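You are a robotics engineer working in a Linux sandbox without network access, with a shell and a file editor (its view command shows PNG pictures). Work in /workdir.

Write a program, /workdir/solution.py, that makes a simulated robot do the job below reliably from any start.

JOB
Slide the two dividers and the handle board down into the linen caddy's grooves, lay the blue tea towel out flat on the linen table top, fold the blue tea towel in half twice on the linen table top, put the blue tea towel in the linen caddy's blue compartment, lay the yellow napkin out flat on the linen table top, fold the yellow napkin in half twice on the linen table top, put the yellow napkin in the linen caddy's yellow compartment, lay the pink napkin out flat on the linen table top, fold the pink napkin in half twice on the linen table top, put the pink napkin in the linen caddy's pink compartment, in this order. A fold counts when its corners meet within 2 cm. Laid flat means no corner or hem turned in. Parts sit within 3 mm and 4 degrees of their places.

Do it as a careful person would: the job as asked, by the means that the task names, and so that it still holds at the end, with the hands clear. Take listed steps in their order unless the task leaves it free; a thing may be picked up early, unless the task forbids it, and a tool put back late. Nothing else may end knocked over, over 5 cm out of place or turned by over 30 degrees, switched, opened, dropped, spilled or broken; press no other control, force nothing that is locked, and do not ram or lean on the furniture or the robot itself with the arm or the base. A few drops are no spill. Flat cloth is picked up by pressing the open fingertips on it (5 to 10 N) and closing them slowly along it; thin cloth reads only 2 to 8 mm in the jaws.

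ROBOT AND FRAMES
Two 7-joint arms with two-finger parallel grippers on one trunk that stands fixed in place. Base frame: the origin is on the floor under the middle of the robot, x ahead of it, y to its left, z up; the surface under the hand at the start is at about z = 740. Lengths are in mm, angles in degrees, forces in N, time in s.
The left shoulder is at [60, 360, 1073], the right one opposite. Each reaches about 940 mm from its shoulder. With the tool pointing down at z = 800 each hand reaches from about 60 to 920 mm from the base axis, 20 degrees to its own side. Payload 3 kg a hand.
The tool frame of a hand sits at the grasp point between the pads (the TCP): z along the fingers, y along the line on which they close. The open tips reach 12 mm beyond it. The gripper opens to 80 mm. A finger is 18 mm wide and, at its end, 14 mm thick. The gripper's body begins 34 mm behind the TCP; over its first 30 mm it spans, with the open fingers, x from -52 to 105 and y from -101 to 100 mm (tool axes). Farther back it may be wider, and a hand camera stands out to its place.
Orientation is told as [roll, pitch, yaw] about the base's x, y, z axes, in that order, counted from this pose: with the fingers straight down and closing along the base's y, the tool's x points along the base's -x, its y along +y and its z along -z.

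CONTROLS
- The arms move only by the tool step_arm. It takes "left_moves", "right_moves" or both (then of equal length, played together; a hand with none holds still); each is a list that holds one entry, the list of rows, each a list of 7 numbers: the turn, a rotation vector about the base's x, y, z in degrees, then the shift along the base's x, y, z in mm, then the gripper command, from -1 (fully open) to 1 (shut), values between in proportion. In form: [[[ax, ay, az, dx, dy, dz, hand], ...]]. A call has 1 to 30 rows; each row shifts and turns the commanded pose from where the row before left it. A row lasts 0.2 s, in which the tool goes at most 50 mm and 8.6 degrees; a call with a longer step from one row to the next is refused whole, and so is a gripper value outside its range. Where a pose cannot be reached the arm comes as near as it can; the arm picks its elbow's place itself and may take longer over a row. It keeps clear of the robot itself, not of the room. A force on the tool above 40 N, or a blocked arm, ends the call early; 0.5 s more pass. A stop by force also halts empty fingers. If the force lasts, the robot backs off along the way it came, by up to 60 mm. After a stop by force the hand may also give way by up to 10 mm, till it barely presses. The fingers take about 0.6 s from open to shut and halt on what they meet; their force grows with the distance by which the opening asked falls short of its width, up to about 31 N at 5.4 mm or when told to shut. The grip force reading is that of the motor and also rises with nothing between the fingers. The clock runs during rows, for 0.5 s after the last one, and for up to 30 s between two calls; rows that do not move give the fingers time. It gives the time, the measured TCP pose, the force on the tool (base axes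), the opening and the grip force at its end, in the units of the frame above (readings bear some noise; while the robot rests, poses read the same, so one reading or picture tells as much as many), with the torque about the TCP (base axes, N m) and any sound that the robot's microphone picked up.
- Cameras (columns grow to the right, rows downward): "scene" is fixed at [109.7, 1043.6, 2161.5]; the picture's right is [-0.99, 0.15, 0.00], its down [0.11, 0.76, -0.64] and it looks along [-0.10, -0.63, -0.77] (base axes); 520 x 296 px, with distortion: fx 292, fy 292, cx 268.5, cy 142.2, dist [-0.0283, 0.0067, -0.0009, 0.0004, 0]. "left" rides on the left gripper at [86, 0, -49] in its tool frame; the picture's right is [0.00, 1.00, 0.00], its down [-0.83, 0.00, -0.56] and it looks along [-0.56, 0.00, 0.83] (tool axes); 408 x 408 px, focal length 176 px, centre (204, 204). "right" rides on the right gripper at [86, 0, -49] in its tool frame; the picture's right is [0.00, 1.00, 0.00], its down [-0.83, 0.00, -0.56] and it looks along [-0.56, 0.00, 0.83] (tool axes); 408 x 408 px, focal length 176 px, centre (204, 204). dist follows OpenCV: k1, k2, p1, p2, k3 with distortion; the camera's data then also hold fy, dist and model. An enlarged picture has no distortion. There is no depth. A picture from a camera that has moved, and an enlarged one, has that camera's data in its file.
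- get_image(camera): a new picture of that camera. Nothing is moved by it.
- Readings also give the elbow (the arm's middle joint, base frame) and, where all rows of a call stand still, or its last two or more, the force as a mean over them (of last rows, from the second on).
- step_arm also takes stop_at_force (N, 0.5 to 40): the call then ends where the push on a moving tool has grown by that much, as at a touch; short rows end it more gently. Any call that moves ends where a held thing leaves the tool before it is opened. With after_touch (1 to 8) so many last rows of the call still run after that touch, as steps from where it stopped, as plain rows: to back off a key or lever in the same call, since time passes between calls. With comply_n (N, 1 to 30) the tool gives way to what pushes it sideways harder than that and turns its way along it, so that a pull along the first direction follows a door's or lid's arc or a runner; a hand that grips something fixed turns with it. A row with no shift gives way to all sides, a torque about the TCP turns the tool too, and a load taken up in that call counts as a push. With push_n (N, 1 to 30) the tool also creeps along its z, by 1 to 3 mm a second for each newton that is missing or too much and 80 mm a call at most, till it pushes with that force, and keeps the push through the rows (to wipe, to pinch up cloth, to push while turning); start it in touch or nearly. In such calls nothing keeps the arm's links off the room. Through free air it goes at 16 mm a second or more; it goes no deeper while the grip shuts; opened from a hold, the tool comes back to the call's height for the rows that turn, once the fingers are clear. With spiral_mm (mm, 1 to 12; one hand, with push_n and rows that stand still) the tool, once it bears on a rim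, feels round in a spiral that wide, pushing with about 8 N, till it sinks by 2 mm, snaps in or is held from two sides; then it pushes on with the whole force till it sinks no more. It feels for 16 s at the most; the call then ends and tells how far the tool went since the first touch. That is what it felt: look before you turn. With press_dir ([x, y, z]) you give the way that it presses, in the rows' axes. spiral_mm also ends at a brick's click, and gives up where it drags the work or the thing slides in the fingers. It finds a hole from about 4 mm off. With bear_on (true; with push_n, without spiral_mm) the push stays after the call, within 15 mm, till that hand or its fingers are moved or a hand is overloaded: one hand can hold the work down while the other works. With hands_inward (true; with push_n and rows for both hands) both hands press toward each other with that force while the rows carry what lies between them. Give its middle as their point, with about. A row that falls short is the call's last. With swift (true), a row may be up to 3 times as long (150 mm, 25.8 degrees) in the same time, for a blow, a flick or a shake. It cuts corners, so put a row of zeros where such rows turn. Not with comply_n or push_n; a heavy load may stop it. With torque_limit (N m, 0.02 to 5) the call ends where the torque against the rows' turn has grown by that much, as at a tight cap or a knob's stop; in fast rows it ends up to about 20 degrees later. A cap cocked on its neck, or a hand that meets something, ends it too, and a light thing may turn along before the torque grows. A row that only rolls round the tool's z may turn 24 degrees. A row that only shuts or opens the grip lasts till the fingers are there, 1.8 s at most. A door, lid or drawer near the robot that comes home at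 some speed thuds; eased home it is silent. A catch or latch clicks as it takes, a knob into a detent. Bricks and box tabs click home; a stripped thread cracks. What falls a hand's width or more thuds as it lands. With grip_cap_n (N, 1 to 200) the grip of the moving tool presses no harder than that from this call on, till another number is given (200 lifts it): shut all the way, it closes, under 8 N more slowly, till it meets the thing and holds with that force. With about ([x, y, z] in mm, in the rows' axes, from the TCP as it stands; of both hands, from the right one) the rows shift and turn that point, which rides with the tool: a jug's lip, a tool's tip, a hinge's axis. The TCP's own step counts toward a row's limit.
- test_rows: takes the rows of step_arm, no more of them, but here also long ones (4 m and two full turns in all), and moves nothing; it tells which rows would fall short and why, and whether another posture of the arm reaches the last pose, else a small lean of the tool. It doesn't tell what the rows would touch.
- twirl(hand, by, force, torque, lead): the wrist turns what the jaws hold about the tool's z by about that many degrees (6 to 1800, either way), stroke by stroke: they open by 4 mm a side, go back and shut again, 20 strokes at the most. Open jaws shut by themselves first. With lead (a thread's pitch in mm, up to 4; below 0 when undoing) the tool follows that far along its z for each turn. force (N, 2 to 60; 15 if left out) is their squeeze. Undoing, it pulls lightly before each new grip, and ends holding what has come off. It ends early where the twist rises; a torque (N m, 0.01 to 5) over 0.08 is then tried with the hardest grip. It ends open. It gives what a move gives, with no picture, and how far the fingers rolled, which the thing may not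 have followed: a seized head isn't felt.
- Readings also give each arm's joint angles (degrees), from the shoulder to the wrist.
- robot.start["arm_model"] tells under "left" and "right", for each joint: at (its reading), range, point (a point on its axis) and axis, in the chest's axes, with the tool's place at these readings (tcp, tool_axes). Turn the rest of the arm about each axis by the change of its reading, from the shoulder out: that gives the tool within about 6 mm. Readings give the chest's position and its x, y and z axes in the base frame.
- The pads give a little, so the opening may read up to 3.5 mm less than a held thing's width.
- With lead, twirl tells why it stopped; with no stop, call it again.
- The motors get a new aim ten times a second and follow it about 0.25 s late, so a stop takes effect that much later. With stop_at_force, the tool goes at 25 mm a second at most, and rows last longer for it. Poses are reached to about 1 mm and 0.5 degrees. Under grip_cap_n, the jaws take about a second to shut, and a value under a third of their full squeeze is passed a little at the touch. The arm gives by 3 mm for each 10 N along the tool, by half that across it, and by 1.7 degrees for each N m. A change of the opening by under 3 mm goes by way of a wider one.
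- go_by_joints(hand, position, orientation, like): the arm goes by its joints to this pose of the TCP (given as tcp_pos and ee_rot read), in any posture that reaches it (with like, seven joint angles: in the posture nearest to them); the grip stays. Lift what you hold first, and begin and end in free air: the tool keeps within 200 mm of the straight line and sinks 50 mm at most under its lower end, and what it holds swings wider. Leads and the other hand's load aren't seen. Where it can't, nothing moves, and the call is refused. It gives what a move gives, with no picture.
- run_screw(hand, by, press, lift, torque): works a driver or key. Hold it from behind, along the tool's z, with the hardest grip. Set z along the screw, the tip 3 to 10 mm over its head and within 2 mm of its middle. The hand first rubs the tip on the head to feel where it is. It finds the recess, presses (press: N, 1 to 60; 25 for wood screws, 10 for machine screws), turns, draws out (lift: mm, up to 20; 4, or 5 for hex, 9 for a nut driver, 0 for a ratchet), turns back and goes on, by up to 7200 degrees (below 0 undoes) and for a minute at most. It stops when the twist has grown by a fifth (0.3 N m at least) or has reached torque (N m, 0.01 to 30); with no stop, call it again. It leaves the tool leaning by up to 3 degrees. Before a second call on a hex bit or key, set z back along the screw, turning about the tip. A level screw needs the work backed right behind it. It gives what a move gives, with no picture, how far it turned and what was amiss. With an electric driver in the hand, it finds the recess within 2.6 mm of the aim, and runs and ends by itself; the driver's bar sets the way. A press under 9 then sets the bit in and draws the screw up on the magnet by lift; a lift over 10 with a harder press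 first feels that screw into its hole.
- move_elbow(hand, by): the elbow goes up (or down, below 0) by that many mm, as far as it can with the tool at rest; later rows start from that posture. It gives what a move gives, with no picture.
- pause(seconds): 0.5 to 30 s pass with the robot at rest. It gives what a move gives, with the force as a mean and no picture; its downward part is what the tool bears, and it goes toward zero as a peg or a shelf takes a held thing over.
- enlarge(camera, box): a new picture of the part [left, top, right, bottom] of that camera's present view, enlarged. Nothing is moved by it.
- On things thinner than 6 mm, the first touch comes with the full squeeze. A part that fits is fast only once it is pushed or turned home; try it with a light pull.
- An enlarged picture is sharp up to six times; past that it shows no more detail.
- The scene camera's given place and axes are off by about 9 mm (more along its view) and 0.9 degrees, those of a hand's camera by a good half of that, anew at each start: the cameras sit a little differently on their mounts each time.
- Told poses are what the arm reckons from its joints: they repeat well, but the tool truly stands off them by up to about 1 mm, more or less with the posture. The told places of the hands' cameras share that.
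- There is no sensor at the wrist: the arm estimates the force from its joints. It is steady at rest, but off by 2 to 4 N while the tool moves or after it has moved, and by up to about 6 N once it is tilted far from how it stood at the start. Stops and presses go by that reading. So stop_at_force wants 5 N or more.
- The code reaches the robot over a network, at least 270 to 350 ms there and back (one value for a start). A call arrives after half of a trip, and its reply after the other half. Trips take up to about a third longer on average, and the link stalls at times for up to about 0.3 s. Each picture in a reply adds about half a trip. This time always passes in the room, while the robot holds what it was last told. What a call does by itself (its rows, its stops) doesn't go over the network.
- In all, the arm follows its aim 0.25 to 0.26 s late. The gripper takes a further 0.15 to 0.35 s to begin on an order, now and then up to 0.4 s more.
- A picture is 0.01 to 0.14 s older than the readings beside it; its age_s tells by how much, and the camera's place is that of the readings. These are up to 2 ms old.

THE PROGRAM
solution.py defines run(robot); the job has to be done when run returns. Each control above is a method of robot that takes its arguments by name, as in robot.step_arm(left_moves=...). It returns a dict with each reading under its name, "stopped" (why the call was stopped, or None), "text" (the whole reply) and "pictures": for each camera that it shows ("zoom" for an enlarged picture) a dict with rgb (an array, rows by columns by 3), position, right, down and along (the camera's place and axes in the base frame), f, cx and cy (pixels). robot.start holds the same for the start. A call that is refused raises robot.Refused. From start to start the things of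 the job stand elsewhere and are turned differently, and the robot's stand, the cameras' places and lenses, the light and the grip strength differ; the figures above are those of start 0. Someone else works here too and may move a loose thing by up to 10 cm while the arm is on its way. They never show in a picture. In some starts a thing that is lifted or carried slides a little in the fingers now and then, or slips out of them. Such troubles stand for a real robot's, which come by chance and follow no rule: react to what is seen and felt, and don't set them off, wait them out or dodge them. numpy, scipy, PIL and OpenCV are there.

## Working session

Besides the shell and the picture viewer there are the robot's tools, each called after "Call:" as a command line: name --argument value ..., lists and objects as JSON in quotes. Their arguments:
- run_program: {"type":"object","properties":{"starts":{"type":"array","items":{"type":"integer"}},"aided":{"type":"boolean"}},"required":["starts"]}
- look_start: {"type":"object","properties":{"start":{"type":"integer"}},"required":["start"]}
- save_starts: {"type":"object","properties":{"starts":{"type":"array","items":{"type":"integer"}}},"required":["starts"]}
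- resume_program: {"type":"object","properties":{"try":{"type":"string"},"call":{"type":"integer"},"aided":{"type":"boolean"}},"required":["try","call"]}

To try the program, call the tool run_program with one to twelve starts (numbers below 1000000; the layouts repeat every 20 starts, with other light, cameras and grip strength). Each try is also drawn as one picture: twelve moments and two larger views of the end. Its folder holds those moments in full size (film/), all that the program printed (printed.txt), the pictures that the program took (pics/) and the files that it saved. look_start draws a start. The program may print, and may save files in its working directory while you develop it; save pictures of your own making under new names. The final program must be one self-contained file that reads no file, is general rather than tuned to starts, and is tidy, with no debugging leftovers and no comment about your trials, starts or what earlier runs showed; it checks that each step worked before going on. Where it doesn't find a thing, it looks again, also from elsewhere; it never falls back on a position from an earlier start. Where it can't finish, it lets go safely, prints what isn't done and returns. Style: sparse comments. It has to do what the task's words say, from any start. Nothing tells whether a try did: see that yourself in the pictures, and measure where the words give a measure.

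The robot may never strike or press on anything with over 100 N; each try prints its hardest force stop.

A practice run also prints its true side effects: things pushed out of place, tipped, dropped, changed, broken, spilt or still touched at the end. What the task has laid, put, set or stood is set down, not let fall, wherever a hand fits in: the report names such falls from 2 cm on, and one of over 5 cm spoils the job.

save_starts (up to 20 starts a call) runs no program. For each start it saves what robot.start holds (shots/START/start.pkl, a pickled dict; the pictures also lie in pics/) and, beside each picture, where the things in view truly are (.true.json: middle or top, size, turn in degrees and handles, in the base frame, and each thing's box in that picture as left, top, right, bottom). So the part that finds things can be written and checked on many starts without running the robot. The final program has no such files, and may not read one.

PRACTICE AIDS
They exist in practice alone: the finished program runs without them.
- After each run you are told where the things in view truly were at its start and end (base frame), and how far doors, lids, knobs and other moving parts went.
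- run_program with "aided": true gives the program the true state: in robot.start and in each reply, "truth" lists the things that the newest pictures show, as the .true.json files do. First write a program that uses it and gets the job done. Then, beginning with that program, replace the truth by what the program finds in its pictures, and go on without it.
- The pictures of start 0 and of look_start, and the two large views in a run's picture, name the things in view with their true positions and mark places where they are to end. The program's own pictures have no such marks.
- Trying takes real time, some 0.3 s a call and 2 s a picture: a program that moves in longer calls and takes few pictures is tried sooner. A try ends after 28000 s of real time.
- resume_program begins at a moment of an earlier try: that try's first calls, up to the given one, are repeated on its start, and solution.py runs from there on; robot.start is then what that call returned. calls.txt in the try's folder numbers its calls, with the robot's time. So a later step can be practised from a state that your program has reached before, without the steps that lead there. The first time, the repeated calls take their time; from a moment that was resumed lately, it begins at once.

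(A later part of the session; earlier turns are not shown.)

View /workdir/view/a.png

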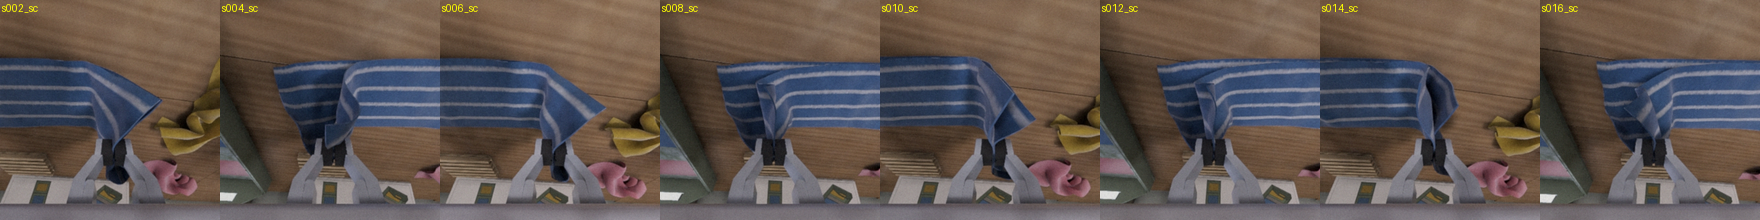

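```bash
cd /workdir; wc -l src/*.py
```

```text
  219 src/a_core.py
  248 src/b_view.py
  173 src/c1_caddy.py
  459 src/c2_boards.py
  519 src/d_cloth.py
   19 src/e_run.py
 1637 total
```

```bash
cd /workdir; cat src/a_core.py src/b_view.py
```

```text
"""Fit the linen caddy's boards, then lay out, fold and stow the three cloths."""
from collections import namedtuple

import cv2
import numpy as np
from scipy.optimize import least_squares
from scipy.spatial.transform import Rotation

TABLE = 740.0
TIP = 12.0
DOWN = TABLE + TIP + 2
CLEAR = TABLE + 120
HANDS = ('left', 'right')
SIDE = {'left': 1, 'right': -1}
OTHER = {'left': 'right', 'right': 'left'}
CAMERA_AT = np.array([86.0, 0.0, -49.0])
CAMERA_AXES = np.array([[0, 1, 0], [-0.827, 0, -0.562], [-0.562, 0, 0.827]]).T
SHUT = 0.0
SQUARE_ON = {h: np.array([0.0, 0.0, -90 * SIDE[h]]) for h in HANDS}

# A way point: position, (roll, pitch, yaw) and opening; None keeps the last value.
Way = namedtuple('Way', 'at turn opening', defaults=(None, None, None))


class Failed(Exception):
    """A step could not be done."""


def vec(*values):
    return np.array(values, float)


def norm(v):
    return float(np.linalg.norm(v))


def unit(v):
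    return np.asarray(v, float) / max(norm(v), 1e-9)


def heading(v):
    return float(np.degrees(np.arctan2(v[1], v[0])))


def along(angle):
    return vec(np.cos(np.radians(angle)), np.sin(np.radians(angle)))


def wrap(angle, middle=0.0, period=360.0):
    return middle + (angle - middle + period / 2) % period - period / 2


def tool_axes(turn):
    return Rotation.from_euler('xyz', turn, degrees=True).as_matrix() @ np.diag([-1.0, 1.0, -1.0])


def closing_along(hand, angle):
    """The upright orientation, camera outboard, whose fingers close along this heading."""
    return vec(0, 0, wrap(angle + 90, -80 * SIDE[hand], 180))


def leaning(turn, towards, angle):
    """This orientation with the fingers tipped towards a level direction."""
    tip = Rotation.from_rotvec(np.cross((0, 0, -1), (*towards[:2], 0)) * angle, degrees=True)
    roll, pitch, yaw = (tip * Rotation.from_euler('xyz', turn, degrees=True)).as_euler('xyz', degrees=True)
    return vec(roll, pitch, wrap(yaw, turn[2]))


def across(v):
    return vec(-v[1], v[0])


class Arms:
    """Moves the two hands through way points and keeps their latest readings."""

    def __init__(self, robot):
        self.robot = robot
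        self.now = dict(robot.start)
        self.opening = {h: self.width(h) if self.width(h) > 10 else SHUT for h in HANDS}

    def at(self, hand):
        return np.array(self.now[hand + '_tcp_pos'], float)

    def turn(self, hand):
        roll, pitch, yaw = self.now[hand + '_ee_rot']
        return vec(roll, pitch, wrap(yaw, -60 * SIDE[hand]))

    def force(self, hand):
        return np.array(self.now[hand + '_force'], float)

    def width(self, hand):
        return float(self.now[hand + '_gripper_width'])

    def rows(self, ways, step, least, swing=7.5):
        pose = {h: (self.at(h), self.turn(h)) for h in ways}
        opening = dict(self.opening)
        rows = {h: [] for h in ways}
        for points in zip(*ways.values()):
            legs, count = {}, least
            for hand, point in zip(ways, points):
                at, turn = pose[hand]
                to = at if point.at is None else np.array(point.at, float)
                to_turn = turn if point.turn is None else np.array(point.turn, float)
                if point.opening is not None:
                    opening[hand] = point.opening
                legs[hand] = (to - at, turn, to_turn - turn)
                pose[hand] = (to, to_turn)
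                count = max(count, norm(to - at) / step, norm(to_turn - turn) / swing)
            count = int(np.ceil(count))
            for hand, (shift, turn, change) in legs.items():
                for i in range(count):
                    a, b = (tool_axes(turn + change * k / count) for k in (i, i + 1))
                    spin = Rotation.from_matrix(b @ a.T).as_rotvec(degrees=True)
                    grip = np.clip(1 - opening[hand] / 40, -1, 1)
                    rows[hand].append([float(v) for v in (*spin, *(shift / count), grip)])
        return rows, opening

    def follow(self, ways, step=45.0, least=1, rest=0, **options):
        """Runs the way points; gives why the move ended early or fell short, else None."""
        rows, self.opening = self.rows(ways, step, least)
        for hand in rows:
            rows[hand] += [[0.0] * 6 + rows[hand][-1][6:]] * rest
        trouble = None
        for i in range(0, len(rows[hand]), 30):
            moves = {h + '_moves': [rows[h][i:i + 30]] for h in rows}
            reply = self.robot.step_arm(**moves, **options)
            self.now.update(reply)
            if reply['stopped']:
                return reply['stopped']
            if 'out of reach' in reply['text']:
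                trouble = 'out of reach'
        return trouble

    def can(self, ways, step=1e6, swing=30.0):
        rows, _ = self.rows(ways, step, 1, swing)
        return 'fall short' not in self.robot.test_rows(**{h + '_moves': [rows[h][:30]] for h in rows})['text']

    def move(self, ways, **options):
        return self.follow({h: [way] for h, way in ways.items()}, **options)

    def rise(self, height=CLEAR):
        low = [h for h in HANDS if self.at(h)[2] < height - 10]
        if low:
            self.move({h: Way((*self.at(h)[:2], height)) for h in low})

    def make_room(self, hand, y):
        """The way point that keeps this hand out of the way of the other one at y."""
        aside = SIDE[hand] * max(330, SIDE[hand] * y + 420)
        if SIDE[hand] * (self.at(hand)[1] - aside) > -10 and self.at(hand)[2] > 1000:
            return Way()
        return Way((420, aside, 1080), SQUARE_ON[hand], 80)

    def travel(self, ways):
        """Moves through free air; a hand without a way point makes room."""
        self.rise()
        hand, way = next(iter(ways.items()))
        return self.move({OTHER[hand]: self.make_room(OTHER[hand], way.at[1]), **ways})

    def off(self, hand, way):
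        """How far the hand is from a way point, a degree counting as 2 mm."""
        twist = Rotation.from_matrix(tool_axes(way.turn) @ tool_axes(self.turn(hand)).T).magnitude()
        return norm(way.at - self.at(hand)) + 2 * np.degrees(twist)

    def unwind(self, hand):
        """Takes an empty hand's arm back to the posture it began in."""
        start = self.robot.start
        self.rise(TABLE + 300)
        try:
            self.now.update(self.robot.go_by_joints(hand=hand, position=start[hand + '_tcp_pos'],
                                                    orientation=start[hand + '_ee_rot'], like=start[hand + '_joint angles']))
        except self.robot.Refused:
            pass

    def poise(self, hand, flare=70.0):
        """Swings the elbow of an empty hand outwards, where it is out of the other arm's way."""
        model, at, turn = self.robot.start['arm_model'][hand], self.at(hand), self.turn(hand)
        chest, shoulder = np.array(self.now['chest position']), np.array(model['point'][0])
        outward = raised(across(unit((at - chest - shoulder)[:2])), 0) * SIDE[hand]
        if abs((self.now[hand + '_elbow'] - chest - shoulder) @ outward - flare) < 45:
            return

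        def misfit(angles):
            points = np.array([model['point'][3], model['tcp']], float)
            axes = np.array(model['tool_axes']).T
            for k in range(6, -1, -1):
                spin = Rotation.from_rotvec(np.multiply(model['axis'][k], angles[k] - model['at'][k]), degrees=True)
                moved = slice(int(k > 2), None)
                points[moved] = spin.apply(points[moved] - model['point'][k]) + model['point'][k]
                axes = spin.as_matrix() @ axes
            return np.r_[points[1] + chest - at, 100 * (axes - tool_axes(turn)).ravel(),
                         0.3 * ((points[0] - shoulder) @ outward - flare), 0.02 * angles[[2, 4]]]

        low, high = np.transpose(model['range'])
        guess = np.clip(np.add(model['at'], [0] * 6 + [SIDE[hand] * turn[2]]), low + 6, high - 6)
        like = least_squares(misfit, guess, bounds=(low + 5, high - 5)).x
        try:
            self.now.update(self.robot.go_by_joints(hand=hand, position=at.tolist(), like=like.tolist(),
                                                    orientation=self.now[hand + '_ee_rot']))
        except self.robot.Refused:
            pass

    def settle(self, hand, way, within):
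        """Repeats a move till the hand is this near to it."""
        for _ in range(6):
            if self.off(hand, way) < within:
                return
            self.move({hand: way})

    def shift(self, hands, by, **options):
        return self.move({h: Way(self.at(h) + by) for h in hands}, **options)

    def grip(self, hands, opening, **options):
        return self.move({h: Way(opening=opening) for h in hands}, **options)

    def press(self, hands, force):
        for _ in range(3):
            self.move({h: Way() for h in hands}, least=4, push_n=force)
            if all(self.force(h)[2] > force - 2.5 for h in hands):
                return


class View:
    """A picture with its camera's pose, corrected by the mount's measured error."""

    def __init__(self, picture, mount=np.zeros(6)):
        self.rgb = picture.get('rgb')
        self.f, self.centre = float(picture['f']), vec(picture['cx'], picture['cy'])
        self.told = (np.array(picture['position'], float),
                     np.array([picture['right'], picture['down'], picture['along']], float).T)
        self.correct(mount)

    def correct(self, mount):
        position, axes = self.told
        self.position = position + axes @ mount[:3]
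        self.axes = axes @ Rotation.from_rotvec(mount[3:], degrees=True).as_matrix()

    def pixel(self, points):
        local = (np.asarray(points, float) - self.position) @ self.axes
        return self.centre + self.f * local[..., :2] / np.maximum(local[..., 2:], 1e-3)

    def ray(self, pixels):
        flat = (np.asarray(pixels, float) - self.centre) / self.f
        return np.concatenate([flat, np.ones_like(flat[..., :1])], -1) @ self.axes.T

    def ground(self, pixels, z):
        ray = self.ray(pixels)
        return self.position + ray * (z - self.position[2]) / ray[..., 2:]

    def depth(self, points):
        return (np.asarray(points, float) - self.position) @ self.axes[:, 2]

    def past_fingers(self):
        """Which pixels the hand's own fingers cannot cover."""
        rows = (np.arange(len(self.rgb)) - self.centre[1]) / self.f < 0.3
        return np.repeat(rows[:, None], self.rgb.shape[1], 1)


def sample(image, pixels):
    """The picture's values at these pixels; NaN outside it."""
    pixels = (pixels - 0.5).astype(np.float32)
    return cv2.remap(image.astype(np.float32), pixels[..., 0], pixels[..., 1], cv2.INTER_LINEAR,
                     borderMode=cv2.BORDER_CONSTANT, borderValue=(np.nan,) * 3)


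class Plan:
    """A view mapped onto a level plane: rows run along x, columns along y."""

    def __init__(self, view, low, high, z, cell=1):
        self.low = np.array(low, float)
        x, y = np.meshgrid(np.arange(low[0], high[0], cell), np.arange(low[1], high[1], cell), indexing='ij')
        self.xy = np.stack([x, y], -1)
        self.rgb = sample(view.rgb, view.pixel(np.dstack([self.xy, np.full(x.shape, z)])))
        self.seen = np.isfinite(self.rgb).all(-1)
        self.rgb = np.nan_to_num(self.rgb)

    def outline(self, mask):
        contours = cv2.findContours(mask.astype(np.uint8), cv2.RETR_EXTERNAL, cv2.CHAIN_APPROX_NONE)[0]
        return max(contours, key=cv2.contourArea)[:, 0, ::-1] + self.low if contours else None


def chroma(rgb, blur=1.2):
    logs = np.log(cv2.GaussianBlur(rgb.astype(np.float32), (0, 0), blur) + 4)
    return np.stack([logs[..., 0] - logs[..., 1], logs[..., 2] - logs[..., 1]], -1)


def ramp(values, zero, one):
    return np.clip((values - zero) / (one - zero), 0, 1)


def commonest(tints):
    """The densest tint among these."""
    counts, u, v = np.histogram2d(*tints.T, 100, [[-1, 1], [-1, 1]])
    i, j = np.unravel_index(cv2.GaussianBlur(counts, (0, 0), 1.5).argmax(), counts.shape)
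    return vec(u[i] + 0.01, v[j] + 0.01)


def rim_marks(view, corners, level, reach):
    """Where the level drops across a convex body's outline: two corners and a pixel for each mark."""
    if view.depth(corners).min() < 10:
        return np.empty((0, 5))
    pixels = view.pixel(corners)
    hull = cv2.convexHull(pixels.astype(np.float32), returnPoints=False)[:, 0]
    offsets = np.linspace(-reach, reach, 41)
    marks = []
    for i, j in zip(hull, np.roll(hull, -1)):
        count = int(np.clip(norm(corners[j] - corners[i]) / 5, 6, 30))
        points = corners[i] + np.linspace(0.1, 0.9, count)[:, None] * (corners[j] - corners[i])
        outward = -across(unit(pixels[j] - pixels[i])) * view.f / view.depth(points)[:, None]
        profiles = sample(level, view.pixel(points)[:, None] + outward[:, None] * offsets[:, None])
        for pixel, out, profile in zip(view.pixel(points), outward, profiles):
            drop = profile[:-4] - profile[4:]
            k = int(np.argmax(drop))
            if np.isfinite(drop).all() and 0 < k < len(drop) - 1 and profile[:k + 1].max() - profile[k + 4:].min() > 0.45:
                weights = np.maximum(drop - 0.6 * drop[k], 0) * (np.abs(np.arange(len(drop)) - k) < 9)
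                marks.append((i, j, *(pixel + out * (weights @ offsets[2:-2]) / weights.sum()), 1 / norm(out)))
    return np.array(marks).reshape(-1, 5)


def rim_gaps(view, corners, marks):
    """How far each mark lies off the outline, in mm."""
    pixels = view.pixel(corners)
    first, second = pixels[marks[:, 0].astype(int)], pixels[marks[:, 1].astype(int)]
    way, to = second - first, marks[:, 2:4] - first
    return (way[:, 1] * to[:, 0] - way[:, 0] * to[:, 1]) / np.linalg.norm(way, axis=1) * marks[:, 4]


def fit_outlines(start, doubt, scene, reaches):
    """Adjusts the parameters until scene(parameters), a list of (view, corners, level), fits the pictures.

    Gives the parameters and the number of marks that agree with them."""
    start = found = np.array(start, float)
    for reach in reaches:
        marks = [rim_marks(*item, reach) for item in scene(found)]

        def misfit(values):
            gaps = [rim_gaps(view, corners, m) for (view, corners, _), m in zip(scene(values), marks)]
            return np.concatenate(gaps + [(values - start) / doubt * 0.3])

        found = least_squares(misfit, found, loss='soft_l1', f_scale=reach / 12, x_scale=doubt, max_nfev=40).x
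    return found, int((np.abs(misfit(found)[:-len(found)]) < 0.8).sum())


def cloth_mask(plan, colour, wood):
    """Where the plan shows this cloth; tints are taken against the table's."""
    tint = chroma(plan.rgb) - wood
    near = plan.seen & (np.linalg.norm(tint, axis=-1) < 0.15)
    if near.sum() > 2000:
        tint -= np.median(tint[near], 0)
    u, v = np.moveaxis(tint, -1, 0)
    if colour == 'yellow':
        core, rim = v + 1.3 * u < -0.36, v + 1.3 * u < -0.23
    elif colour == 'pink':
        core, rim = (v + 1.3 * u > 0.45) & (u > 0.08), (v + 1.3 * u > 0.3) & (u > -0.02)
    else:
        core, rim = (v - u > 0.85) & (v + u > -0.25), (v - u > 0.38) & (u < -0.12)
    core = cv2.morphologyEx((core & plan.seen).astype(np.uint8), cv2.MORPH_OPEN, np.ones((3, 3)))
    reach = cv2.dilate(core, cv2.getStructuringElement(cv2.MORPH_ELLIPSE, (25, 25)))
    mask = cv2.morphologyEx((rim & plan.seen & (reach > 0)).astype(np.uint8), cv2.MORPH_CLOSE, np.ones((3, 3)))
    return cv2.morphologyEx(mask, cv2.MORPH_OPEN, np.ones((3, 3)))


Corner = namedtuple('Corner', 'at inward quality index arms ends')


class Shape:
    """A cloth's outline on the table, with the points of it that look like corners."""

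    def __init__(self, outline):
        closed = np.vstack([outline, outline[:1]]).astype(float)
        if cv2.contourArea(closed.astype(np.float32), True) < 0:
            closed = closed[::-1]
        closed[:-1] = sum(np.roll(closed[:-1], k, 0) for k in range(-2, 3)) / 5
        closed[-1] = closed[0]
        length = np.r_[0, np.cumsum(np.linalg.norm(np.diff(closed, axis=0), axis=1))]
        self.points = np.stack([np.interp(np.arange(0, length[-1]), length, c) for c in closed.T], -1)
        self.contour = self.points.astype(np.float32)
        moments = cv2.moments(self.contour)
        self.area = moments['m00']
        self.middle = vec(moments['m10'], moments['m01']) / max(self.area, 1)
        self.corners = self.find_corners()

    def stretch(self, start, sense, first, last):
        return self.points[(start + sense * np.arange(first, last)) % len(self.points)]

    def depth(self, point):
        return cv2.pointPolygonTest(self.contour, (float(point[0]), float(point[1])), True)

    def straight_end(self, start, sense):
        """How far the outline runs straight from here."""
        best = 20
        for count in range(25, min(450, len(self.points) // 2), 5):
            run = self.stretch(start, sense, 3, count)
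            way = unit(run[-1] - run[0])
            if np.abs((run - run[0]) @ vec(-way[1], way[0])).max() > 4 + 0.012 * count:
                break
            best = count
        return (start + sense * best) % len(self.points)

    def find_corners(self):
        back = self.points - np.roll(self.points, 14, 0)
        ahead = np.roll(self.points, -14, 0) - self.points
        bend = np.degrees(np.arctan2(back[:, 0] * ahead[:, 1] - back[:, 1] * ahead[:, 0], (back * ahead).sum(1)))
        peak = np.max([np.roll(bend, k) for k in range(-12, 13)], 0)
        corners = []
        for i in np.flatnonzero((bend > 30) & (bend >= peak)):
            arms, anchors, rough = [], [], 0.0
            for sense in (1, -1):
                run = self.stretch(i, sense, 5, 36)
                _, spread, axes = np.linalg.svd(run - run.mean(0))
                arms.append(axes[0] * np.sign(axes[0] @ (run[-1] - run[0])))
                anchors.append(run.mean(0))
                rough = max(rough, spread[1] / np.sqrt(len(run)))
            angle = np.degrees(np.arccos(np.clip(arms[0] @ arms[1], -1, 1)))
            tip = self.points[i]
            blunt = 10.0
            if 25 < angle < 155:
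                t = np.linalg.solve(np.array([arms[0], -arms[1]]).T, anchors[1] - anchors[0])
                blunt = norm(anchors[0] + t[0] * arms[0] - tip)
                if blunt < 6:
                    tip = anchors[0] + t[0] * arms[0]
            quality = np.exp(-((angle - 90) / 18) ** 2 - (rough / 1.8) ** 2 - (blunt / 7) ** 2)
            ends = [self.straight_end(i, sense) for sense in (1, -1)]
            corners.append(Corner(tip, unit(arms[0] + arms[1]), float(quality), i, arms, ends))
        return corners


class Eyes:
    """Takes pictures with the hands' cameras."""

    def __init__(self, robot, arms):
        self.robot, self.arms = robot, arms
        self.mount = {h: np.zeros(6) for h in HANDS}
        self.wood = {}

    def go(self, hand, camera, turn):
        """Takes the hand's camera to this place."""
        way = Way(np.array(camera, float) - tool_axes(turn) @ CAMERA_AT, turn, 80)
        self.arms.travel({hand: way})
        if self.arms.off(hand, way) > 70:
            self.arms.unwind(hand)
            self.arms.travel({hand: way})

    def aim(self, hand, camera, points, yaw):
        """A close-up of these points from this place."""
        sight = unit(np.mean(points, 0) - camera)
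        self.go(hand, camera, leaning(vec(0, 15, yaw), unit(sight[:2]), np.degrees(np.arccos(-sight[2]))))
        return self.close_up(hand, points)

    def whole(self, hand):
        return View(self.robot.get_image(camera=hand)['pictures'][hand], self.mount[hand])

    def close_up(self, hand, points):
        """An enlarged picture that just holds these points."""
        axes = tool_axes(self.arms.turn(hand))
        right, down, ahead = (axes @ CAMERA_AXES).T
        guess = View(dict(position=self.arms.at(hand) + axes @ CAMERA_AT, right=right, down=down,
                          along=ahead, f=176, cx=204, cy=204), self.mount[hand])
        pixels = np.clip(guess.pixel(points), 0, 408)
        low, high = pixels.min(0), pixels.max(0)
        half = np.clip((high - low).max() / 2, 34, 204)
        middle = np.clip((low + high) / 2, half, 408 - half)
        box = [float(v) for v in (*(middle - half), *(middle + half))]
        return View(self.robot.enlarge(camera=hand, box=box)['pictures']['zoom'], self.mount[hand])

    def plan(self, hand, low, high, z=TABLE + 2):
        box = [(x, y, z) for x in (low[0], high[0]) for y in (low[1], high[1])]
        return Plan(self.close_up(hand, box), low, high, z)
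```

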